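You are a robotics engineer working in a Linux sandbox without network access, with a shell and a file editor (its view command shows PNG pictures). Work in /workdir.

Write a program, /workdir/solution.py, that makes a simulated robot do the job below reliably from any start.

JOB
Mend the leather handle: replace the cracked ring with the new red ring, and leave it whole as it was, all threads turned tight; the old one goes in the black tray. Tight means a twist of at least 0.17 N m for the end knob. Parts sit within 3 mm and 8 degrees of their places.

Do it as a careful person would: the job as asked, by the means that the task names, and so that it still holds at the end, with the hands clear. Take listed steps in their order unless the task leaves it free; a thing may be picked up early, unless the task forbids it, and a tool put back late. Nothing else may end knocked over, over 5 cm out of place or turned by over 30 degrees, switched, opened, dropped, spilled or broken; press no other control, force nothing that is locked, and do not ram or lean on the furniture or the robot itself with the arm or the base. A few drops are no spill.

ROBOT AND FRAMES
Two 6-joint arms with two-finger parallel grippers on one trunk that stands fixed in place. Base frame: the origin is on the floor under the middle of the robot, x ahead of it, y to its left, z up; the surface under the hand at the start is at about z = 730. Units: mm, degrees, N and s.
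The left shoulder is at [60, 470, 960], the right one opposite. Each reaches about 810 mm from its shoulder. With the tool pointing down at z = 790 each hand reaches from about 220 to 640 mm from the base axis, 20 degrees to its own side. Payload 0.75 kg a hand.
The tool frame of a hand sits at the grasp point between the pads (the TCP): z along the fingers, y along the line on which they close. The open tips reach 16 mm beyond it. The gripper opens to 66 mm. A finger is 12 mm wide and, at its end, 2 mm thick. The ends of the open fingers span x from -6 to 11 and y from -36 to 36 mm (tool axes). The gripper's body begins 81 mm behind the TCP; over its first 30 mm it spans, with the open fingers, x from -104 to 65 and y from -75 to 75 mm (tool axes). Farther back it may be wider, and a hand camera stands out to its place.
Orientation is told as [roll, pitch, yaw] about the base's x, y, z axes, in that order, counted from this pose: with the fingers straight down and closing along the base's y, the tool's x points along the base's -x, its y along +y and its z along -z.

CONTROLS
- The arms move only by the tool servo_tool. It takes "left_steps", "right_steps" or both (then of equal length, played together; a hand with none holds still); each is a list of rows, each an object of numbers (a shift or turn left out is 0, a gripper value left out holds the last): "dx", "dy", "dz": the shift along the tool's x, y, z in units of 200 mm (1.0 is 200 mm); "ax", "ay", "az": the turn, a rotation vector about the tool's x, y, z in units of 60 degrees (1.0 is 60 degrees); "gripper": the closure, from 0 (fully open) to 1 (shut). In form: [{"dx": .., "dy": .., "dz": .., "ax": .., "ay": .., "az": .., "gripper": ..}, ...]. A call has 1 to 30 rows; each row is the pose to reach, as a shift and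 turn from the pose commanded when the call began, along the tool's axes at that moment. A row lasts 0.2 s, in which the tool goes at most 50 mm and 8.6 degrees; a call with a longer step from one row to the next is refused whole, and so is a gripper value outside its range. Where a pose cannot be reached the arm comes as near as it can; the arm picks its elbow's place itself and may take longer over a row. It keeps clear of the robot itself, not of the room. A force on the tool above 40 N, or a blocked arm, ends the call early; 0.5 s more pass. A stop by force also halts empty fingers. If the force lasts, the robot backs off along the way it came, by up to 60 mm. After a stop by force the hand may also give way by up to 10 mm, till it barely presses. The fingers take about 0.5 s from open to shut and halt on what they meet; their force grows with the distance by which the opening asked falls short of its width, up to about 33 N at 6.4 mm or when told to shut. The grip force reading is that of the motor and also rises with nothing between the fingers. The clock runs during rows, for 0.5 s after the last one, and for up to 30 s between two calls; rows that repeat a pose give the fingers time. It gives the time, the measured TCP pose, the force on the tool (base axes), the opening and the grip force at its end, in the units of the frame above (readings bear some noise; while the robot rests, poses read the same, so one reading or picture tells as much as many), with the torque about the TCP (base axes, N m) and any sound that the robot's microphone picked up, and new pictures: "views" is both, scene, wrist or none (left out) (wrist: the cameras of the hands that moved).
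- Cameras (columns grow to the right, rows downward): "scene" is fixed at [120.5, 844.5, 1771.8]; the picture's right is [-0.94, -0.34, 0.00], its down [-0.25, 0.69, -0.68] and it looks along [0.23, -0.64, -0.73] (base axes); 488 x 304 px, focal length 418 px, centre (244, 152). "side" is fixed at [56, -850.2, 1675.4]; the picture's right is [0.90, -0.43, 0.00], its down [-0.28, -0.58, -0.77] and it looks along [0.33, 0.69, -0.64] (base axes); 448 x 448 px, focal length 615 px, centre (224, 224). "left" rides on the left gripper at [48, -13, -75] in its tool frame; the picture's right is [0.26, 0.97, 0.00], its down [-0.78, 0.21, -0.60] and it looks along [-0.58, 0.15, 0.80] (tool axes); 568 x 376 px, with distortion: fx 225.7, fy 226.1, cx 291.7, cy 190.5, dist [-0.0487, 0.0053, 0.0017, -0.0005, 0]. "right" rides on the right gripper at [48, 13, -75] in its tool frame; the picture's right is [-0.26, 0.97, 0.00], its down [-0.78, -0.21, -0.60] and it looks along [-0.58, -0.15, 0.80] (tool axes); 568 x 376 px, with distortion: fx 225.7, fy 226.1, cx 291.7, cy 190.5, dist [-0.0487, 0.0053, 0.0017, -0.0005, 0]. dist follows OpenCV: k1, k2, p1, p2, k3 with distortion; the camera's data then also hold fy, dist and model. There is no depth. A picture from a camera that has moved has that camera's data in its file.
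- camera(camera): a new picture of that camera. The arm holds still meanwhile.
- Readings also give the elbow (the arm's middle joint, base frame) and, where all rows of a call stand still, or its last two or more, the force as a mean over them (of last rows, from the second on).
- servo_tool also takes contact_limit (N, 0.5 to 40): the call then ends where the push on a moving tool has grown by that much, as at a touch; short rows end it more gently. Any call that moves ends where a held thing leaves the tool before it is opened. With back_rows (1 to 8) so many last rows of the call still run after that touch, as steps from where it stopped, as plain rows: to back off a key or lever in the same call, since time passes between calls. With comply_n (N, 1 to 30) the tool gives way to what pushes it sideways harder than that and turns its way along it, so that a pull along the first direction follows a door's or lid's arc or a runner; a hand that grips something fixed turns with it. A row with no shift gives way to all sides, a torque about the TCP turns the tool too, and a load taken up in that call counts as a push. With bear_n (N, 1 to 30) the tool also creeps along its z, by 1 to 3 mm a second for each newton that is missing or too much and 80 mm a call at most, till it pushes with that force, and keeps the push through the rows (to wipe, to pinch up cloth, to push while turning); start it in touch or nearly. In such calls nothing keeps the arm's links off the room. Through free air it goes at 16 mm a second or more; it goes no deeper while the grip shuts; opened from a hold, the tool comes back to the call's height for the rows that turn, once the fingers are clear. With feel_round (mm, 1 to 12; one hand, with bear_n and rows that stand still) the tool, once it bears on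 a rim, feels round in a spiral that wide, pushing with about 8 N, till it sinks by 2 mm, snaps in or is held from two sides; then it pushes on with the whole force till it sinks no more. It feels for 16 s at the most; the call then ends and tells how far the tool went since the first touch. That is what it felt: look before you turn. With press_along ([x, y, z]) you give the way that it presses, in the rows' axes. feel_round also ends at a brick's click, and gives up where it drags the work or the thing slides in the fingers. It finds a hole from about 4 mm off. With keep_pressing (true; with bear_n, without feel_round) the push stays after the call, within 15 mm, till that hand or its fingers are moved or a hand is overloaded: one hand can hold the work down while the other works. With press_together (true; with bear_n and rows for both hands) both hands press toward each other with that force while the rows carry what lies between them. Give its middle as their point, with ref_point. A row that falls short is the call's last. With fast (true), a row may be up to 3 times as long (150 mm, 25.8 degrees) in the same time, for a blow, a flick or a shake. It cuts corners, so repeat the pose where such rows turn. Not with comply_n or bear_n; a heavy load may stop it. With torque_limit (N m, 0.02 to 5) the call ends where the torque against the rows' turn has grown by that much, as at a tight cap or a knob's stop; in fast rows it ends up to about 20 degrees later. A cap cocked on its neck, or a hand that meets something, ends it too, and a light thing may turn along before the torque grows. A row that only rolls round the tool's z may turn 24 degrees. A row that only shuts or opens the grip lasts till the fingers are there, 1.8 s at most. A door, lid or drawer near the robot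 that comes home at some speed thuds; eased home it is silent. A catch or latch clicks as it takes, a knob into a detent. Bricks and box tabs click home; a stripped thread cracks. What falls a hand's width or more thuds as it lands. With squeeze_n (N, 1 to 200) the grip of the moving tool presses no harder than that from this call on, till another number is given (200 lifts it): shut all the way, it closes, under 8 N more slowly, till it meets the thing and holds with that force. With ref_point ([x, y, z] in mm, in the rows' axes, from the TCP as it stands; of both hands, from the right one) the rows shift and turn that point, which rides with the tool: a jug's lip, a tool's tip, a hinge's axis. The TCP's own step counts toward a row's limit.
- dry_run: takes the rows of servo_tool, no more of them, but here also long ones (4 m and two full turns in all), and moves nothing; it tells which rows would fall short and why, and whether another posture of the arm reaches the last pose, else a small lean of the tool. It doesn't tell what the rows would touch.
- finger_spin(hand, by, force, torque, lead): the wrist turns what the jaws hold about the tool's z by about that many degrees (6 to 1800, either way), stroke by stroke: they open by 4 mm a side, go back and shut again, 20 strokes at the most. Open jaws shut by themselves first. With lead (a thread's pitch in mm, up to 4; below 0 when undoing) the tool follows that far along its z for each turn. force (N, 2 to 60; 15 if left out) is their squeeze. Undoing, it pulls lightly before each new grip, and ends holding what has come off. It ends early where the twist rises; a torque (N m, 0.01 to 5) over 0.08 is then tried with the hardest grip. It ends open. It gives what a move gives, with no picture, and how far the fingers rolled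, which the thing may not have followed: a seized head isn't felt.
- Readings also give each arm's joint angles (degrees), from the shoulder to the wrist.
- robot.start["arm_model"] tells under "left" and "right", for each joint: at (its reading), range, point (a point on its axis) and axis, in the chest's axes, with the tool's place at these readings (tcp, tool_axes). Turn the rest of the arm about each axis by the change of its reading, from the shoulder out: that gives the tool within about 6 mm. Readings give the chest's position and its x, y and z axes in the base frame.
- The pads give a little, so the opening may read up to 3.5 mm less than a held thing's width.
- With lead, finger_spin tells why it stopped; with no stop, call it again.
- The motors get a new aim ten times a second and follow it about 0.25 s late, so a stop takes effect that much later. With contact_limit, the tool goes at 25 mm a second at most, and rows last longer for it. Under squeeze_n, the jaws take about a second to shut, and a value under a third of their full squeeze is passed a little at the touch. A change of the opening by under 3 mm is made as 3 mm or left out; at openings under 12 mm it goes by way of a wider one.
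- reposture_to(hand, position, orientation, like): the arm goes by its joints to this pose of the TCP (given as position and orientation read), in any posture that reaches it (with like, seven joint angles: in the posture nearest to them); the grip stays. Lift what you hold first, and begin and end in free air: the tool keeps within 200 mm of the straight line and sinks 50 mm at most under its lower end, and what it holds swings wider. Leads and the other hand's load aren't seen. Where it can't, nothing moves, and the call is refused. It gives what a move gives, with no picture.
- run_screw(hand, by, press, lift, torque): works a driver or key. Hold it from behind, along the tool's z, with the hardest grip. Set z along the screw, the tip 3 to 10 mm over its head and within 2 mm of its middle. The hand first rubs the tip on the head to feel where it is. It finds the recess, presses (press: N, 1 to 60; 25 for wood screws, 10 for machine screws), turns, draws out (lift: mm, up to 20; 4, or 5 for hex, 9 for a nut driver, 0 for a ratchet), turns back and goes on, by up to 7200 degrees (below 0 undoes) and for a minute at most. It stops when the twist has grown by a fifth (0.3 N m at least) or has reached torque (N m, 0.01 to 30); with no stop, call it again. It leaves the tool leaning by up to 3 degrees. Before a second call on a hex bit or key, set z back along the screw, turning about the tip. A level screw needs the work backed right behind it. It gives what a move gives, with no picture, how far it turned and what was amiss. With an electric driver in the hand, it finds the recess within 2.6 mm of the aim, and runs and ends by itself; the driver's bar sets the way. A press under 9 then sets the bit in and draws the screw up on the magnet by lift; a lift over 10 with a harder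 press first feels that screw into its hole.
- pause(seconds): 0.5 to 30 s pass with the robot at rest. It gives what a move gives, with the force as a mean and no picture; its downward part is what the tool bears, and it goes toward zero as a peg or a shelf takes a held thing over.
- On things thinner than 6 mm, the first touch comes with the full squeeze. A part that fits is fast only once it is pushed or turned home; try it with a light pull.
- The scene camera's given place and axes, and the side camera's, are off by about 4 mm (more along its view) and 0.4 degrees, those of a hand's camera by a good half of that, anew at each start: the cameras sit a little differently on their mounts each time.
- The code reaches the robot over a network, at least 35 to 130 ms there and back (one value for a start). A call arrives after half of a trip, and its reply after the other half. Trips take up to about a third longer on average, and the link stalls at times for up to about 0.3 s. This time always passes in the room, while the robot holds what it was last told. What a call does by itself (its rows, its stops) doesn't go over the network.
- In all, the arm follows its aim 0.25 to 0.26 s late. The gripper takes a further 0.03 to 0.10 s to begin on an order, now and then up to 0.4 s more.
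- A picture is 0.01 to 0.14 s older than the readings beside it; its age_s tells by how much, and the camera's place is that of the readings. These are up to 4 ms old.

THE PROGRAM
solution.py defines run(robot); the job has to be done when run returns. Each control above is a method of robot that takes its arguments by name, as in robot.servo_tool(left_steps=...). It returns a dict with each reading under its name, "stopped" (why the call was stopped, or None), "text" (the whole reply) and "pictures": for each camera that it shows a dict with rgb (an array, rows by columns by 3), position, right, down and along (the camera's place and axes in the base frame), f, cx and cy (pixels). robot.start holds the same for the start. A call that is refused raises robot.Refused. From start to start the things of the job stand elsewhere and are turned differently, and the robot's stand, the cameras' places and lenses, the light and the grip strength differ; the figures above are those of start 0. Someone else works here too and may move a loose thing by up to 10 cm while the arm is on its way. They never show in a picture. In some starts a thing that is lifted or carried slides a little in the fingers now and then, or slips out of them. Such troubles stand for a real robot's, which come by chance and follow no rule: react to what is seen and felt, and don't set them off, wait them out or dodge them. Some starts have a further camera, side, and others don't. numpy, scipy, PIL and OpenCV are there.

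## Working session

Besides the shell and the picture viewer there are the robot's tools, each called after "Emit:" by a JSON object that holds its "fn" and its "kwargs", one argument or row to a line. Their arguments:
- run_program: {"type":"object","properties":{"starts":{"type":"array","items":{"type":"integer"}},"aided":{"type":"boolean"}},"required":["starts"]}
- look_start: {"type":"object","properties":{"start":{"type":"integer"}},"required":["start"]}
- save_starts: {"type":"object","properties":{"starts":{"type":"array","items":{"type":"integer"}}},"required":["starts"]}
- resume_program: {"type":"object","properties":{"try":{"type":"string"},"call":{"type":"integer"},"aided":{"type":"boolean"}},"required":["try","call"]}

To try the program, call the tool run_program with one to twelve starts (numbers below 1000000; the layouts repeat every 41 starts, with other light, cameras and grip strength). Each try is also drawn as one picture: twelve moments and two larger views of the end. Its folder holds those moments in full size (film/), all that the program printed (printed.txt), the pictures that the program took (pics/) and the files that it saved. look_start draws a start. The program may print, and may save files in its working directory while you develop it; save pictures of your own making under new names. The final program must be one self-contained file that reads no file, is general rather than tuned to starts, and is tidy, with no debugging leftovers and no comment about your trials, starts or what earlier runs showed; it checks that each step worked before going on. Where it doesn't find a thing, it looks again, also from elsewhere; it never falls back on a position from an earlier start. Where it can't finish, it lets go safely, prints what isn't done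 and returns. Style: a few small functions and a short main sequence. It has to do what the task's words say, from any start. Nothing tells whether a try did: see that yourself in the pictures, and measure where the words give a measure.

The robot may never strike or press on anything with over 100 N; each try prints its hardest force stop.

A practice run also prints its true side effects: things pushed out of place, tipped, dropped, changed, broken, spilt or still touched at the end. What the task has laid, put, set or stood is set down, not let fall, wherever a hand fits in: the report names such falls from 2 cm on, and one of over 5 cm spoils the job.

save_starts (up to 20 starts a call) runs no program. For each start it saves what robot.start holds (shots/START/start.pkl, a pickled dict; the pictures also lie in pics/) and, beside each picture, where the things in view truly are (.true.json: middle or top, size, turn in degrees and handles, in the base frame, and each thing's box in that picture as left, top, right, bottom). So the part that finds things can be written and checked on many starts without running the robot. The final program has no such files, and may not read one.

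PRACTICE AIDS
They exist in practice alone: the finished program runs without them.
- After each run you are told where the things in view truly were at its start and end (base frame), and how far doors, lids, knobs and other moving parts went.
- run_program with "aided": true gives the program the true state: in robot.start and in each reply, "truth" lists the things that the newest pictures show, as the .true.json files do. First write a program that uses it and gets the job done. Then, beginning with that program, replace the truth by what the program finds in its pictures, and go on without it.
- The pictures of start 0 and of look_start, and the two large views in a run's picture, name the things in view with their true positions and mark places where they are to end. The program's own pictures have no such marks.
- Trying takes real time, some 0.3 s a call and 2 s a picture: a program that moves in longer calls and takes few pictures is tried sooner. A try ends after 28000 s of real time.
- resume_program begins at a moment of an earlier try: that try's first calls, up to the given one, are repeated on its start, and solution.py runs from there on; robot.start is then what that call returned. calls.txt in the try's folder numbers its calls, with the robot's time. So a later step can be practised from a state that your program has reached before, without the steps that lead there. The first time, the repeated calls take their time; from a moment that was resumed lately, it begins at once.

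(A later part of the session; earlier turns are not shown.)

```bash
cd /workdir && cat p2.py
```

```text
# ---------------------------------------------------------------- shapes
# A shape is a cloud of points that stands for its convex hull. A model lists (shape, shapes that may hide it).

def lathe(profile, centre=(0, 0), count=36):
    a = np.arange(count) * 2 * np.pi / count
    return np.vstack([np.c_[centre[0] + r * np.cos(a), centre[1] + r * np.sin(a), [z] * count] for r, z in profile])


def box(xs, ys, zs):
    return np.array([[x, y, z] for x in xs for y in ys for z in zs], float)


def disc(radius, height, bevel, centre=(0, 0), count=36):
    return lathe([(radius - bevel, 0), (radius, bevel), (radius, height - bevel), (radius - bevel, height)], centre, count)


def fingers(width, low, high, bulge=0.0):
    return [np.vstack([box((-5.3 - 0.205 * z, 4.5 + 0.346 * z), side * (width / 2 + np.array([0.092 * z, 2.1 + 0.414 * z + bulge])), [z])
                       for z in (low, high)]) for side in (-1, 1)]


ROD_TOP, ROD_SHOULDER = 191.0, 175.0
DOME = lathe([(11.8, 1), (11.8, 11)] + [(10.9 * np.cos(a), 11 + 11 * np.sin(a)) for a in np.linspace(0.1, 1.5, 8)])
RIBS = lathe([(11.5, z) for z in range(2, 10)], count=90)
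EYE = lathe([(6.55 + 2 * np.cos(a), 4 + 2 * np.sin(a)) for a in np.linspace(-1.5, 1.5, 7)], (23.9, 0))
EYEHOLE = lathe([(4.6, 4)], (23.9, 0))
NECK = box((9, 18), (-4, 4), (2, 6))
STEM = lathe([(15, 40), (15, 170), (12.5, 181)])
SCREW = box((-24, 24), (40, 54), (20, 36))
CROWN = np.vstack([DOME[DOME[:, 2] > 11] + 180 * UP, lathe([(11.3, 172.3), (11.3, 190)])])
HANDLE = [CROWN, NECK + 172 * UP, EYE + 172 * UP, STEM]
HEAD = 2 * [(CROWN, HANDLE[1:3]), (EYE + 172 * UP, HANDLE[:2])] + [(EYEHOLE + 172 * UP, HANDLE[:2])]
FOOT = [(box((-64.5, 64.5), (-49.5, 49.5), [15.2]), HANDLE + [SCREW])]
TRAY = [(np.vstack([disc(10, 14, 1.2, corner, 12) for corner in box((-50, 50), (-40, 40), [0])]), [])]


# ---------------------------------------------------------------- sight

CELL = 2.0
GRID = np.stack(np.meshgrid(np.arange(180, 800, CELL), np.arange(-520, 820, CELL), [TABLE], indexing="ij"), -1)[:, :, 0]


class View:
    """A picture of a hand camera."""

    def __init__(self, arm, shot):
        self.arm, self.joints, self.width = arm, arm.joints, arm.width
        self.lens = np.array([[shot["f"], 0, shot["cx"]], [0, shot["fy"], shot["cy"]], [0, 0, 1]])
        self.rgb = cv2.GaussianBlur(cv2.undistort(np.float32(shot["rgb"]), self.lens, np.array(shot["dist"])), (0, 0), 0.6)
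        tone = cv2.GaussianBlur(np.log(self.rgb + 40), (0, 0), 0.7)
        slope = (cv2.Sobel(tone, -1, 1, 0) + 1j * cv2.Sobel(tone, -1, 0, 1)) / 8
        self.grain = (slope ** 2).sum(2) / ((np.abs(slope) ** 2).sum(2) + 0.03 ** 2)
        self.hide_fingers()

    def hide_fingers(self):
        """Ignore the picture's border and what the fingers cover."""
        shapes = fingers(self.width, 0, 40) + fingers(self.width, 35, 70, 12)
        self.blind = np.pad(self.mask(shapes, self.hand)[4:-4, 4:-4], 4, constant_values=True)

    @property
    def hand(self):
        return self.arm.forward(self.joints + self.arm.offset)

    @property
    def camera(self):
        return self.hand @ self.arm.mount

    def project(self, points, pose=np.eye(4)):
        rays = apply(inv(self.camera) @ pose, points) @ self.lens.T
        return np.clip(rays[..., :2] / np.maximum(rays[..., 2:], 1), -2000, 2000)

    def mask(self, shapes, pose):
        mask = np.zeros(self.rgb.shape[:2], np.uint8)
        for shape in shapes:
            cv2.fillConvexPoly(mask, cv2.convexHull(np.int32(self.project(shape, pose).round())), 1)
        return cv2.dilate(mask, np.ones((5, 5))) > 0

    def sample(self, image, pixels):
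        return cv2.remap(np.float32(image), np.float32(pixels), None, cv2.INTER_LINEAR, borderMode=cv2.BORDER_REPLICATE)

    def tones(self, points):
        """Log colours at a grid of points, NaN where they are not seen."""
        pixels = self.project(points)
        return np.where(self.sample(self.blind, pixels)[..., None] > 0, np.nan, np.log(self.sample(self.rgb, pixels) + 8))

    def chart(self, points=GRID + 9 * UP):
        """Log colours relative to the bare table; by default of the whole table, as from above."""
        around = self.hand[:3, 3] * (1, 1, 0) + lathe([(r, TABLE) for r in range(30, 200, 10)])
        return self.tones(points) - np.nanpercentile(self.tones(around[None])[0], 75, axis=0)

    def tint(self, points):
        return np.median(np.nan_to_num(self.chart(points[None])[0]), axis=0)

    def outline(self, model, pose):
        """Points of the model that lie on its outline, and the outline's normals in the picture."""
        points, normals = [np.zeros((1, 3))], [np.zeros((1, 2))]
        for shape, covers in model:
            pixels = self.project(shape, pose)
            a = cv2.convexHull(np.float32(pixels), returnPoints=False)[:, 0]
            b = np.roll(a, -1)
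            sides = pixels[b] - pixels[a]
            run = np.r_[0, np.cumsum(norm(sides, axis=1))]
            if run[-1] < 2:
                continue
            share, side = np.modf(np.interp(np.arange(0, run[-1] - 1, 2.0), run, np.arange(len(run))))
            side, share = side.astype(int), share[:, None]
            spots = shape[a[side]] * (1 - share) + shape[b[side]] * share
            free = self.sample(self.mask(covers, pose), self.project(spots[None], pose))[0] == 0
            points.append(spots[free])
            normals.append((sides[side] / np.diff(run)[side, None] @ [[0, -1], [1, 0]])[free])
        return np.vstack(points), np.vstack(normals)

    def match(self, model, pose, span=0):
        """Slide the model's outline by up to span pixels; give how well it fits (up to 1) and the pose moved there."""
        points, normals = self.outline(model, pose)
        pixels, size = np.int32(self.project(points, pose).round()), 2 * span + 1
        grain, clear = np.pad(self.grain * ~self.blind, span), np.pad(~self.blind, span)
        total, count = np.zeros((2, size, size))
        for (u, v), (nu, nv) in zip(pixels, normals):
            if 0 <= u < self.blind.shape[1] and 0 <= v < self.blind.shape[0]:
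                total += (grain[v:v + size, u:u + size] * complex(nu, -nv) ** 2).real
                count += clear[v:v + size, u:u + size]
        _, score, _, best = cv2.minMaxLoc(total / np.maximum(count, 0.6 * len(points) + 1))
        middle, camera = apply(pose, model[0][0].mean(0)), self.camera
        ray = camera[:3, :3] @ inv(self.lens) @ [*(self.project(middle) + best - span), 1]
        return score, frame(camera[:3, 3] + ray * (middle[2] - camera[2, 3]) / ray[2] - middle) @ pose

    def support(self, pixels, ways):
        """How plainly the picture has edges across those ways (complex numbers) at the pixels, from -1 to 1."""
        grain = self.sample(np.dstack([self.grain.real, self.grain.imag]) * ~self.blind[..., None], pixels[None])[0] @ (1, 1j)
        return (grain * np.exp(-2j * np.angle(ways))).real

    def encloses(self, model, pose):
        """How well the weakest quarter of the model's outline is borne out by the picture."""
        points, normals = self.outline(model, pose)
        ways = normals @ (1, 1j)
        quarters = (ways * np.exp(0.25j * np.pi * np.arange(8))[:, None]).real > 0.7
        return min(quarters @ self.support(self.project(points, pose), ways) / (quarters.sum(1) + 1))

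    def ribbed(self, pose):
        """How plainly the picture shows ribs where a knob at that pose has them."""
        rays, pixels = apply(inv(pose), self.camera[:3, 3]) - RIBS, self.project(RIBS, pose)
        facing = np.maximum((rays * RIBS)[:, :2].sum(1) / norm(rays, axis=1) / 11.5, 0) ** 2
        return 4 * np.mean(facing * self.support(pixels, (self.project(RIBS + UP, pose) - pixels) @ (1j, -1)))

    def edges(self, model, pose, reach):
        """Outline points, their weighted normals and the strongest edge within reach pixels of each."""
        points, normals = self.outline(model, pose)
        spots, offsets = self.project(points, pose), np.arange(-reach - 2, reach + 2.01, 0.5)
        lines, along = spots[:, None] + normals[:, None] * offsets[:, None], normals[:, None] @ [[0, 1], [-1, 0]]
        profile = sum(self.sample(self.rgb, lines + k * along) for k in (-1, 0, 1))
        contrast = norm(gaussian_filter1d(profile, 1.5, axis=1, order=1), axis=2)
        best = np.argmax(contrast[:, 3:-3], 1) + 3
        low, peak, high = (contrast[np.arange(len(best)), best + k] for k in (-1, 0, 1))
        shift = offsets[best] + 0.5 * np.clip(0.5 * (low - high) / np.minimum(low - 2 * peak + high, -1e-9), -1, 1)
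        usable = (self.sample(self.blind, spots[None])[0] == 0) & (peak >= np.maximum(low, high))
        weight = usable * np.clip(peak / (np.percentile(peak, 60) + 1e-6), 0, 1)
        return points, normals * weight[:, None], spots + normals * shift[:, None]

    def fit(self, model, pose, about, spread, reaches=(3, 2, 1.5), start=None):
        """Refine a pose on the edges. spread: how far it may plausibly shift and turn in the frame `about`."""
        def moved(x):
            return about @ frame(x[:3], turn(x[3:])) @ inv(about) @ pose

        def misfit(x):
            return np.r_[((self.project(points, moved(x)) - found) * normals).sum(1), 0.6 * x / spread]

        first = inv(about) @ (pose if start is None else start) @ inv(pose) @ about
        x = np.r_[first[:3, 3], angles(first)]
        for reach in reaches:
            points, normals, found = self.edges(model, moved(x), reach)
            for _ in range(3):
                miss = misfit(x)
                slope = np.array([misfit(x + 0.01 * e) - miss for e in np.eye(6)]) / 0.01
                trust = np.r_[1 / (1 + (4 * miss[:-6] / reach) ** 2), np.ones(6)]
                x = x - np.linalg.solve(slope * trust @ slope.T, slope * trust @ miss)
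        return moved(x)

    def track(self, models, pose, about, spread, span):
        """Fit a rigid thing whose pieces are first sought one by one; give the score of the worst piece and the pose."""
        def moved(x):
            return about @ frame(x[:3], turn(x[3:])) @ inv(about) @ pose

        marks = np.array([model[0][0].mean(0) for model in models])
        pixels = [self.project(mark, self.match(model, pose, span)[1]) for mark, model in zip(marks, models)]
        x = least_squares(lambda x: np.r_[(self.project(marks, moved(x)) - pixels).ravel(), 2 * x / spread], np.zeros(6)).x
        found = self.fit(sum(models, []), pose, about, spread, (5, 4, 3, 2, 1.5), moved(x))
        return min(self.match(model, found)[0] for model in models), found

    def best(self, model, poses, span):
        return top(self.match(model, pose, span) for pose in poses)


def top(scored):
    return max(scored, key=lambda found: found[0])


def relief(chart, inner, outer):
    """A chart's mean over a small square, less that over a large one."""
    sizes = [(int(2 * radius / CELL) | 1,) * 2 for radius in (inner, outer)]
    small, large = (cv2.blur(np.nan_to_num(chart), size) / np.maximum(cv2.blur(np.float32(np.isfinite(chart)), size), 0.5) for size in sizes)
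    return small - large


def oddity(chart):
    return np.abs(chart.mean(2)) + norm(np.diff(chart), axis=2)


def peaks(field, inner, outer, least):
    """Places where a field stands out from its surroundings by at least that much, the strongest first."""
    contrast, found = relief(field, inner, outer), []
    while contrast.max() > least and len(found) < 16:
        place = GRID[np.unravel_index(contrast.argmax(), contrast.shape)]
        found.append((contrast.max(), place))
        contrast[norm(GRID - place, axis=2) < outer] = 0
    return found


def calibrate_mount(view):
    """Find where the camera sits on the hand from the fingertips in its picture."""
    hand, roots = view.hand, fingers(view.width, 35, 70, 12)
    view.blind[:] = False
    tips = [[(tip, roots)] for tip in fingers(view.width, 0, 40)]
    score, seen = view.track(tips, hand, hand, np.array([6, 6, 6, 0.01, 0.01, 0.01]), 22)
    if score > 0.5:
        view.arm.mount = inv(seen) @ view.camera
    return score > 0.5


def calibrate_joints(arm, sights, vice):
    """Find the joint offsets under which the sights show one upright handle; give the vice's pose and how many agree."""
    def placed(x):
        return vice @ posed((x[6], x[7], 0), x[8])

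    def bearings(pose):
        marks = apply(pose, np.vstack([box((-50, 50), (-40, 40), [15])] + 3 * [190 * UP]))
        return np.ravel(np.c_[100 * marks, [7500] * len(marks)] / norm(marks, axis=1)[:, None])

    def misses(x):
        arm.offset = x[:6]
        return np.array([bearings(inv(view.camera) @ placed(x)) - bearings(seen) for view, seen in sights])

    doubt = (50, 50, 15) if arm.side == "left" else (10, 10, 1)  # the left arm has placed the vice for the right one
    x, trust = np.zeros(9), 1
    for _ in range(4):
        x = least_squares(lambda x: np.r_[x / (0.7, 0.7, 0.7, 2.5, 2.5, 2.5, *doubt), np.ravel(trust * misses(x))], x).x
        worst = np.abs(misses(x)).max(1, keepdims=True)
        trust = (1 + (worst / 1.6) ** 4) ** -0.5
    return placed(x), np.sum(worst < 3)


def sight_handle(view, pose):
    """How well the picture shows the whole handle near that pose of the vice, and the vice's pose in it."""
    for span in (25, 10):
        score, pose = view.track([FOOT, HEAD], pose, raised(pose, 190), np.array([16, 16, 16, 6, 6, 6]), span)
    brass = [view.tint(apply(pose, spots)) @ (0.5, 0.5, -1) for spots in (lathe([(7, 191)]), lathe([(6.5, 176)], (23.9, 0)))]
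    return score * (min(brass) > 0.15), pose


def sight_tray(view, place):
    """How well the picture shows a tray near that place, and the tray's pose."""
    _, pose = view.best(TRAY, [posed(place, yaw) for yaw in range(0, 180, 5)], 40)
    for span in (4, 4):
        score, pose = view.track([TRAY], pose, pose, np.array([12, 12, 5, 0.001, 0.001, 6]), span)
    return score, pose


class Part:
    """A piece of the handle. Its frame sits in the middle of its underside; the pads take it at the height `hold`."""

    def __init__(self, name, seat, hue, radius=12.5, height=14.0, bevel=1.2, hold=7.0):
        self.name, self.seat, self.hue, self.radius, self.height, self.hold = name, seat, hue, radius, height, hold
        self.pose = self.held = None  # where it lies loose, and how it sits in the hand
        self.body = DOME if name == "knob" else disc(radius, height, bevel)
        self.model = [(self.body, [NECK] if name == "lug" else [])]
        if name != "knob":
            self.model += 2 * [(lathe([(3.5, height)]), [])]
        if name == "lug":
            self.model += [(EYE, [self.body, NECK]), (EYEHOLE, [])]
        if name == "ferrule":
            self.model += [(lathe([(radius - bevel, height)]), [])]

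    def middle(self, pose):
        return apply(pose, self.height / 2 * UP)

    def resting(self, place, yaw=0.0, lean=0.0):
        """Its pose with its middle over the place and its lowest point at that height."""
        pose = posed(0, yaw, lean)
        return frame(place - np.r_[self.middle(pose)[:2], apply(pose, self.body)[:, 2].min()]) @ pose

    def rating(self, view, pose, span=0):
        """Like View.match. The knob's outline says little about which way up it is; its ribs do."""
        score, pose = view.match(self.model, pose, span)
        return score + (0.5 * view.ribbed(pose) if self.name == "knob" else 0), pose

    def facing(self, view, poses):
        """Leave out poses that turn the bore's mouth from the camera: they look just like their mirror images."""
        return [pose for pose in poses if self.name == "knob" or (inv(pose) @ view.camera)[2, 3] > -12]

    def locate(self, view, poses, reach):
        """The score of the best of these poses, and that pose, moved by up to reach (mm) to where the part shows."""
        shifts = [0, *lathe([(reach / 2, 0)], count=6)]
        _, pose = top(self.rating(view, frame(shift) @ pose, reach) for pose in self.facing(view, poses) or poses for shift in shifts)
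        free, level = (view.fit(self.model, pose, frame(self.middle(pose)), np.array([6, 6, doubt, 0.3, 0.3, 10])) for doubt in (6, 0.01))
        trusted = view.arm.side == "left" and abs((free - level)[2, 3]) < 8  # the left arm knows its height well
        return max(self.rating(view, pose)[0] for pose in (free, level)), level if trusted else free

    def shows(self, view, pose):
        """Whether outline and colour in the picture agree with the part at that pose."""
        hue = -np.diff(view.tint(self.middle(pose) + lathe([(7, 2)])))
        leeway = 0.55 if self.name == "ferrule" else 0.2 + 0.45 * norm(self.hue)  # the ferrule mirrors its surroundings
        note(self.name, 'shows', round(view.match(self.model, pose)[0], 2), round(view.encloses(self.model, pose), 2), np.round(hue.tolist(), 2).tolist(), pose[:3, 3], int(tilt(pose)))  # DEV
        return view.match(self.model, pose)[0] > 0.35 and norm(hue - self.hue) < leeway

    def grip(self, pose, yaw, lean):
        """The hand's pose that takes the part at that pose."""
        return posed(apply(pose, self.hold * UP), yaw, lean) @ frame(-3 * UP)

    def grips(self, pose, bearing, lean):
        """All ways to take the part, the handiest first."""
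        if tilt(pose) > 20:
            way = heading(pose[:3, 2])
            return [self.grip(pose, way + 90 - 90 * side, -side * lean) for lean in (30, 15, 0, -15, -30) for side in (1, -1)]
        yaws = bearing + np.array(sorted(range(-120, 121, 10), key=abs))
        if self.name == "lug":
            yaws = [yaw for turned in (0, 180) for yaw in yaws if abs(wrap(yaw + turned - heading(pose[:3, 0]))) < 27]
        return [self.grip(pose, yaw, lean) for lean in (lean, 12, 22, 0, 35, -22) for yaw in yaws]

    def carried(self, place, yaw):
        """The hand's pose that holds the part as upright as it can, resting at the place."""
        hand = posed(0, yaw, np.clip(np.degrees(np.arctan2(self.held[0, 2], self.held[2, 2])), -30, 35))
        pose = hand @ self.held
        return frame(place - np.r_[pose[:2, 3], apply(pose, self.body)[:, 2].min()]) @ hand
```

```bash
cd /workdir && sed -n 1,380p p3.py
```

```text
# ---------------------------------------------------------------- the bench: what lies where

OPEN, SHUT = 42, 12
THREAD = 6.0  # length of the knob's thread, which has a pitch of 1 mm
SLACK = 60  # undone by this many degrees, the knob leaves the lug free
TIGHT = 0.17  # N m
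STRETCH = 25  # the lean of a hand that has far to reach
TURNS = np.array([0, 30, -30, 60, -60, 90, -90])
POSTS = {side: [posed((x, middle + y, TABLE + 380), 0, lean) for x, y, lean in ((260, out, 10), (260, -out, 10), (290, 0, -12))]
         for side, middle, out in (("left", 335, 145), ("right", -280, -150))}  # for overlooking the table; hands rest at the first
HAND = np.array([[(-11, -31, -2), (12, 31, 18)], [(-19, -46, 18), (25, 46, 50)],
                 [(-28, -78, 50), (38, 78, 80)], [(-88, -88, 75), (120, 88, 400)]])  # boxes, with a margin


def clearance(pose, obstacles):
    local = apply(inv(pose), obstacles)[:, None]
    return np.maximum(HAND[:, 0] - local, local - HAND[:, 1]).max(2).min()


def inside(pose, place, length, width):
    return pose is not None and np.all(np.abs(apply(inv(pose), place)[:2]) < (length / 2, width / 2))


class Bench:
    def __init__(self, robot):
        self.left, self.right = Arm(robot, "left"), Arm(robot, "right")
        brass, cream = (0.26, 0.85), (0.04, 0.08)
        self.knob = Part("knob", 180, brass, 11.8, 22)
        self.lug = Part("lug", 172, brass, 11.3, 8, 0.6, hold=5)
        self.stack = [self.lug, Part("ferrule", 162, (0.03, 0.06), 13.3, 10, 1.9, hold=5), Part("brown ring", 148, (0.3, 0.12)),
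                      Part("upper cream ring", 134, cream), Part("green ring", 120, (-0.2, 0.12)), Part("lower cream ring", 106, cream)]
        self.cracked = Part("cracked ring", 92, (0.25, 0.03), hold=9.5)
        self.red = Part("red ring", 92, (0.87, -0.05), hold=9.5)
        self.parts = [self.knob, *self.stack, self.cracked, self.red]
        self.overviews, self.vice, self.spares, self.bin = [], None, None, None
        self.lean = self.swing = self.facing = 0  # how the left hand works on the handle
        self.eye = self.undone = self.tries = 0  # the lug's proper yaw, the knob's turn, failed tries of this step
        self.blanks = []  # places where the part in question could not be picked up
        self.idle = []  # twists read while the knob ran freely

    def use(self, arm):
        """Send the other arm out of the way."""
        other = self.right if arm is self.left else self.left
        if steps(other.pose, POSTS[other.side][0], 50, 15) > 1:
            other.travel(POSTS[other.side][0], 12)
        return arm

    def rod(self, height):
        return self.vice[:3, 3] + height * UP

    def overlook(self, arm, post):
        self.use(arm).travel(frame(TURNS[self.tries] * LEFT) @ post, 12, width=None if arm.load else 66)
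        return arm.look()

    def survey(self):
        """Look the table over, calibrate both arms on the handle, and find the trays and the red ring."""
        self.overviews = []
        for arm in (self.left, self.right):
            arm.offset = np.zeros(6)
            arm.shift(-arm.origin[:3, 3])
            views = [self.overlook(arm, post) for post in POSTS[arm.side]]
            if not any([calibrate_mount(view) for view in views]):
                raise Trouble(f"the {arm.side} camera does not show the fingertips")
            for view in views:
                view.hide_fingers()
            self.overviews += views
            if arm is self.left:
                self.find_vice()
                self.calibrate(arm, [(30, 245, 0), (10, 218, 50), (0, 218, 0), (10, 218, -50), (55, 215, 0), (55, 165, 0)])
                self.eye = self.sight_lug()
            else:
                self.calibrate(arm, [(150, 280, 0), (110, 245, 0), (130, 215, 0)])
        if self.eye is None:
            raise Trouble("the lug is not seen")
        self.plan_strokes()
        reds = [found for view in self.overviews[:3] for found in peaks(view.chart() @ (1, -1, 0), 10, 30, 0.15)]
        reds = [(strength, place) for strength, place in reds if 100 < norm(place - self.rod(0)) < 500]
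        if reds:
            place = top(reds)[1]
            score, tray = top(view.best(TRAY, [posed(place, yaw) for yaw in range(0, 180, 5)], 12) for view in self.overviews[:3])
            self.red.pose, self.spares = frame(place + 4 * UP), tray if score > 0.3 else None
            note('spares', score)  # DEV
        self.bin = self.sight_bin(self.overviews[3:])
        note('survey', self.vice[:3, 3], heading(self.vice[:3, 0]), [p if p is None else (p[:3, 3], int(heading(p[:3, 0]))) for p in (self.red.pose, self.spares, self.bin)], self.lean, self.swing)  # DEV

    def face_handle(self, arm, back, height, turned=0):
        """Look at the handle from that far short of it, leaning no more than the reach needs."""
        yaw, turned = arm.bearing(self.rod(0)), turned + TURNS[self.tries] / 4
        for extra in range(0, 300, 30):
            place = apply(posed(self.rod(height), yaw), -(back + extra) * AHEAD)
            for pose in (posed(place, yaw + turned, lean) for lean in range(back // 60 * 12, 31, 6)):
                if arm.reaches(pose) and arm.reaches(aloft(pose)):
                    arm.travel(pose, width=66)
                    return arm.look()
        raise Trouble("the handle is out of reach")

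    def find_vice(self):
        greens = [place for view in self.overviews for _, place in peaks(view.chart() @ (-1, 1, 0), 45, 100, 0.07)]
        for place in sorted(greens, key=lambda place: norm(place[:2] - (400, 150)))[:5]:
            self.vice = frame(place)
            view = self.face_handle(self.left, 40, 290)
            _, pose = view.best(FOOT, [posed(place, yaw) for yaw in range(0, 180, 4)], 45)
            score, pose = top(sight_handle(view, pose @ posed(0, yaw)) for yaw in (0, 180))
            note('vice', place, round(score, 2), pose[:3, 3])  # DEV
            if score > 0.45:
                self.vice, _ = calibrate_joints(self.left, [(view, inv(view.camera) @ pose)], posed(place, heading(pose[:3, 0])))
                return
        raise Trouble("the handle in its vice was not found")

    def calibrate(self, arm, stands):
        sights, agreeing = [], 0
        for stand in stands:
            view = self.face_handle(arm, *stand)
            score, pose = sight_handle(view, view.match(FOOT, self.vice, 40)[1])
            note('sight', arm.side, round(score, 2), apply(pose, 190 * UP) - self.rod(190), angles(pose @ inv(self.vice)))  # DEV
            if score > 0.4:
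                sights.append((view, inv(view.camera) @ pose))
                vice, agreeing = calibrate_joints(arm, sights, self.vice)
                if arm is self.left:
                    self.vice = vice
                arm.shift((self.vice - vice)[:3, 3])
        note('offsets', arm.offset, agreeing, [(apply(v.camera @ s, 190 * UP) - self.rod(190)).round(1).tolist() for v, s in sights])  # DEV
        if agreeing < 0.6 * len(stands):
            raise Trouble("the handle is not seen clearly")

    def plan_strokes(self):
        """Choose the least lean at which the left hand can work on the handle, and its swing to either side."""
        self.facing = self.left.bearing(self.rod(0))
        for self.lean, self.swing in ((0, 110), (8, 90), (14, 70), (20, 62), (25, 50), (30, 42), (34, 32)):
            places = [(self.rod(222), self.swing), (apply(posed(self.rod(222), self.facing), 22 * AHEAD), 0)]
            if all(self.left.reaches(posed(place, self.facing + side * yaw, self.lean)) for place, yaw in places for side in (-1, 1)):
                return
        raise Trouble("the handle is out of reach")

    def sight_lug(self):
        """Which way the eye of the lug on the rod points; None if the lug is not seen there."""
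        view = self.face_handle(self.use(self.left), 10, 222)
        model, place = (HEAD, self.rod(0)) if self.knob.pose is None else (self.lug.model, self.rod(self.lug.seat))
        _, pose = view.best(model, [posed(place, yaw) for yaw in range(0, 360, 4)], 10)
        score, pose = view.track([model], pose, pose, np.array([3, 3, 0.2, 0.001, 0.001, 5]), 2)
        note('lug yaw', round(score, 2), round(wrap(heading(pose[:3, 0]) - heading(self.vice[:3, 0])), 1), pose[:3, 3] - place)  # DEV
        if min(score, view.match(model[-2:], pose)[0]) < 0.45:
            return None
        self.follow(pose[:3, 3])
        return heading(pose[:3, 0])

    def follow(self, place):
        """The vice creeps as it is worked on: move it half way to where its rod was seen or felt."""
        self.vice = frame((place - self.rod(0)) * (0.5, 0.5, 0)) @ self.vice

    def sight_vice(self):
        """Look whether the vice has been moved by more than a creep."""
        view, pose = self.face_handle(self.use(self.left), 30, 245), self.vice
        stayed, _ = view.best(FOOT, [pose @ posed(0, yaw) for yaw in range(-3, 4)], 6)
        for far in (35, 8, 3):
            score, pose = view.best(FOOT, [pose @ posed(0, yaw) for yaw in range(-far, far + 1)], 2 * far)
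        note('sight vice', round(stayed, 2), round(score, 2), (pose - self.vice)[:3, 3], angles(pose @ inv(self.vice)))  # DEV
        if score > max(0.5, stayed + 0.12):
            self.vice, self.eye = pose, self.eye + angles(pose @ inv(self.vice))[2]
            self.plan_strokes()

    def sight_bin(self, views):
        """The black tray's pose, if these pictures show it within reach; the leaflet has a panel much like it."""
        found = [(0.65, None)]
        for view in views:
            if view.arm.load:
                view.blind |= view.mask([view.arm.load.body * 1.3], view.hand @ view.arm.load.held)
            darks = [place for _, place in peaks(-view.chart().mean(2), 40, 100, 0.25) if place[0] > 240]
            for place in ([] if self.bin is None else [self.bin[:3, 3]]) + darks[:4]:
                score, pose = sight_tray(view, place)
                dark, place = view.tint(apply(pose, lathe([(32, 4)]))).mean() < -0.2, pose[:3, 3]
                note('bin', round(score, 2), place, round(view.tint(apply(pose, lathe([(32, 4)]))).mean(), 2))  # DEV
                if dark and norm(place - self.rod(0)) > 110 and norm(place - self.right.points[1]) < 710:
                    found.append((score, pose))
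        return top(found)[1]

    def floor(self, place):
        """The height of whatever a part at that place lies on."""
        trays = any(inside(tray, place, 115, 95) for tray in (self.spares, self.bin))
        return TABLE + (15.6 if inside(self.vice, place, 130, 100) else 4 if trays else 0)

    def obstacles(self, part):
        """Points on everything that the hand has to keep clear of while it deals with the part."""
        plate, x, y = box(np.linspace(-1, 1, 13), np.linspace(-1, 1, 11), [1]), *self.vice[:2, 3]
        points = [apply(self.vice, shape) for shape in (
            plate * (65, 50, 16), plate[::3] * (25, 25, 46), plate[::3] * (24, 14, 36) + 40 * LEFT,
            lathe([(14, z) for z in range(50, 201, 15)], count=8), EYE[::24] + 172 * UP)]
        points += [apply(tray, plate[np.abs(plate[:, :2]).max(1) == 1] * (58, 48, 14)) for tray in (self.spares, self.bin) if tray is not None]
        points += [apply(other.pose, shape[::7]) for other in self.parts if other is not part and other.pose is not None for shape, _ in other.model]
        points += [box([max(x + 140, 548) + 0.35 * z], y + np.arange(-330, 291, 20), [TABLE + z]) for z in range(10, 270, 40)]  # room for the leaflet
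        return np.vstack(points + [box([195], range(-500, 800, 25), [TABLE + 103])])  # the robot's own stand

    def best_grip(self, arm, part, pose, least=-14):
        """The clearest grip in reach on the part at that pose, or None."""
        obstacles = self.obstacles(part)
        grips = part.grips(pose, arm.bearing(pose[:3, 3]), self.lean if arm is self.left else STRETCH)
        for room, grip in sorted(((min(clearance(grip, obstacles), 0), grip) for grip in grips), key=lambda found: -found[0]):
            if room >= least and arm.reaches(grip) and arm.reaches(aloft(grip)):
                return grip
        return None

    def sight_part(self, arm, part, guess, fallen, reach=18):
        """Look at a loose part from close by; its pose, or None if it is not there."""
        view = arm.look()
        score, pose = part.locate(view, [guess], reach)
        fallen = fallen or score < 0.45 or norm((pose - guess)[:3, 3]) > 12
        if fallen or part is self.knob:
            found = []
            for height in {self.floor(place) for place in part.middle(guess) + lathe([(12, 0)], count=8)}:
                place = np.r_[part.middle(guess)[:2], height]
                flat = [part.resting(place, yaw) for yaw in range(0, 360, 8 if part is self.lug else 360)]
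                tipped = [part.resting(place, yaw, 90) for yaw in range(0, 360, 12)]
                for poses, odds in ((flat, 0.02 if "ring" in part.name else 0.08), (tipped, 0)):
                    score, pose = part.locate(view, poses, reach)
                    found.append((score + odds, pose))
            note('ways', [round(s, 2) for s, _ in found])  # DEV
            pose = top(found)[1]
        return pose if part.shows(view, pose) and (not fallen or view.encloses(part.model, pose) > 0.12) else None

    def approach(self, arm, part, guess, fallen=False):
        """Hover over where the part should lie, with that arm if it can, and note its pose. Give the arm, or None."""
        for arm in (arm, self.right if arm is self.left else self.left):
            grip = self.best_grip(arm, part, guess)
            if grip is not None:
                self.use(arm).travel(raised(grip, 45 if fallen else 32), width=OPEN)
                part.pose = self.sight_part(arm, part, guess, fallen, 28 if arm is self.left else 38)
                return None if part.pose is None else arm
        return None

    def leads(self, part, before):
        """Take an overview again; give the strength and place of each spot that may be the part."""
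        self.use(before.arm).travel(before.hand, 1.5, width=66)
        view = before.arm.look()
        view.blind |= view.mask(HANDLE, self.vice)
        chart = view.chart()
        field = chart @ (1, -1, 0) if part is self.red else np.minimum(oddity(chart - before.chart()), oddity(relief(chart, 2, 34)))
        return [(strength, place) for strength, place in peaks(field, 10, 26, 0.03) if norm(place[:2] - view.hand[:2, 3]) < 450]

    def search(self, part):
        """Find a part that has gone astray by what has changed on the table since the survey."""
        def accounted(place, margin):
            given_up = sum(norm((place - blank)[:2]) < margin for blank in self.blanks) > 2
            discarded = self.cracked.pose is not None and inside(self.bin, place, 140, 120)
            return given_up or discarded or any(norm((place - spot)[:2]) < margin for spot in known)

        part.pose = None
        known = [part.middle(other.pose) for other in self.parts if other.pose is not None]
        known += [] if self.lug.pose is None else [apply(self.lug.pose, EYE.mean(0))]
        for views in (self.overviews[:3], self.overviews[3:]):
            leads, tried = [lead for before in views for lead in self.leads(part, before)], []
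            note('leads', part.name, [(round(float(s), 2), p[:2].tolist()) for s, p in sorted(leads, key=lambda found: -found[0]) if not accounted(p, 22)][:6])  # DEV
            for _, place in sorted(leads, key=lambda lead: -lead[0]):
                if len(tried) < 3 + self.tries and not accounted(place, 22) and all(norm(place - spot) > 20 for spot in tried):
                    tried.append(place)
                    if self.approach(self.left, part, frame([*place[:2], self.floor(place)]), fallen=True):
                        if not accounted(part.middle(part.pose), 15):
                            return
                        part.pose = None
        raise Trouble(f"the {part.name} was not found")


# ---------------------------------------------------------------- handling loose parts

def clasp(arm, part, pose):
    """Shut the fingers on a part at that pose; tell whether they have it."""
    arm.grip(SHUT)
    if arm.width > 2 * part.radius + 1.5:
        arm.grip(SHUT)
    note('clasp', part.name, arm.width, (inv(arm.pose) @ pose)[:3, 3])  # DEV
    if not -5 < arm.width - 2 * part.radius < 2.2:
        return False
    part.pose, part.held, arm.load = None, inv(arm.pose) @ pose, part
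    part.held[1, 3] -= part.middle(part.held)[1]
    return True


def inspect(view, part):
    """Measure how the part sits in the fingers; it may have slid or turned there, but hardly sideways."""
    def credit(pose):
        return part.rating(view, pose)[0] - 0.03 * max(0, abs(part.middle(inv(hand) @ pose)[1]) - 1.5)

    hand, about = view.hand, view.hand @ frame(part.middle(part.held))
    kept, slid = (view.track([part.model], hand @ part.held, about, np.array([4, 2, doubt, 0.1, 0.1, 10]), 6)[1] for doubt in (0.3, 5))
    poses = [about @ posed(0, 0, lean) @ inv(about) @ hand @ part.held for lean in range(-64, 65, 8)]
    _, pose = view.best(part.model, [kept] + part.facing(view, poses), 18)
    _, turned = view.track([part.model], pose, about, np.array([6, 2, 5, 0.5, 10, 10]), 3)
    note('inspect', part.name, part.held[:3, 3], *[(round(float(credit(p)), 2), (inv(hand) @ p - part.held)[:3, 3].round(1).tolist(), angles(inv(hand) @ p @ inv(part.held)).round().tolist()) for p in (kept, slid, turned)])  # DEV
    score, pose = top((credit(pose) - odds, pose) for pose, odds in ((kept, 0), (slid, 0.13), (turned, 0.18)))
    if score > 0.25:
        part.held = inv(hand) @ pose


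def set_down(bench, arm, part, place, yaw):
    """Lower the held part until it rests at the place, let go, and see where it lies."""
    arm.travel(part.carried(place + 14 * UP, yaw))
    if not arm.press(22) and not arm.press(12):
        raise Trouble(f"the {part.name} met nothing to rest on")
    pose = arm.pose @ part.held
    note('down', part.name, pose[:3, 3] - place, arm.push)  # DEV
    pose = raised(pose, np.clip(place[2] - apply(pose, part.body)[:, 2].min(), -4, 4))
    arm.grip(OPEN)
    arm.settle(raised(arm.pose, 32), 4)
    part.pose = bench.sight_part(arm, part, pose, tilt(pose) > 15)
    if part.pose is None:
        raise Trouble(f"the {part.name} is not where it was set down")


def free_spot(bench, arm, part, taker):
    """A bare place near the handle, and a yaw, where the arm can set the part down and the taker can pick it up."""
    obstacles, margin, (x, y, _) = bench.obstacles(part), -4 * min(bench.tries, 3), bench.rod(0)
    places = box(np.arange(max(285, x - 190), x + 135, 10), np.arange(y - 300, y + 560, 15), [TABLE])
    for place in sorted(places, key=lambda place: norm(place - bench.rod(0) - (0, 200 if taker is bench.left else 0, 0))):
        if norm((obstacles - place)[:, :2], axis=1).min() < 44 or bench.floor(place) > TABLE:
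            continue
        for yaw in arm.bearing(place) + TURNS:
            pose = part.carried(place, yaw)
            if clearance(pose, obstacles) > 5 + margin and arm.reaches(pose) and arm.reaches(aloft(pose)):
                standing = posed(place, heading((pose @ part.held)[:3, 0]))
                grip = bench.best_grip(taker, part, standing, margin)
                if grip is not None and (taker is bench.right or rod_yaw(bench, part, inv(grip) @ standing) is not None):
                    return place, yaw
                if part is not bench.lug:
                    break
    raise Trouble(f"there is no room to set the {part.name} down")


def bin_spot(bench, arm, part):
    """Carry the part over the black tray; give the middle of its floor and a yaw for setting the part down, or None."""
    for height in (170, 90):
        if bench.bin is None:
            bench.bin = bench.sight_bin(bench.overlook(arm, post) for post in POSTS[arm.side])
        if bench.bin is None:
            return None
        place, obstacles = bench.bin[:3, 3] + 4 * UP, bench.obstacles(part)
        poses = [part.carried(place, yaw) for yaw in arm.bearing(place) + TURNS]
        poses = [pose for pose in poses if arm.reaches(pose) and arm.reaches(aloft(pose))]
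        if not poses:
            return None
        pose = max(poses, key=lambda pose: min(clearance(pose, obstacles), 0))
        arm.travel(pose @ frame((-15, 0, height)))
        bench.bin = bench.sight_bin([arm.look()])
    return None if bench.bin is None else (bench.bin[:3, 3] + 4 * UP, heading(pose[:3, 0]))


def park(bench, arm, part):
    """Put the held part aside; the cracked ring goes into the black tray, or else within the right hand's reach."""
    taker = bench.right if part is bench.cracked else bench.left
    spot = arm is taker is bench.right and bin_spot(bench, arm, part)
    set_down(bench, arm, part, *(spot or free_spot(bench, arm, part, taker)))


def pick_up(bench, arm, part):
    """Pick a loose part up, with that arm if it can; give the arm that holds it."""
    pose, part.pose = part.pose, None
    helper = pose is not None and bench.approach(arm, part, pose)
    if not helper:
        bench.search(part)
        bench.blanks.append(part.middle(part.pose))
        helper = bench.approach(arm, part, part.pose)
    for _ in range(3):
        grip = bench.best_grip(helper, part, part.pose) if helper and part.pose is not None else None
        if grip is None:
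            raise Trouble(f"the {part.name} cannot be taken where it lies")
        grip = raised(grip, 0.04 * tilt(grip) - 0.5 * bench.tries)
        if steps(helper.pose, grip, 2, 25) < 1:
            break
        if steps(aloft(helper.pose), aloft(grip), 8, 15) > 1:
            helper.travel(raised(grip, 25))
        helper.settle(grip, 1.2)
        part.pose = bench.sight_part(helper, part, part.pose, False, 7)
    pose, part.pose = part.pose, None
    if pose is None or not clasp(helper, part, pose):
        raise Trouble(f"the fingers missed the {part.name}")
    bench.blanks = []
    return helper


def fetch(bench, arm, part):
```

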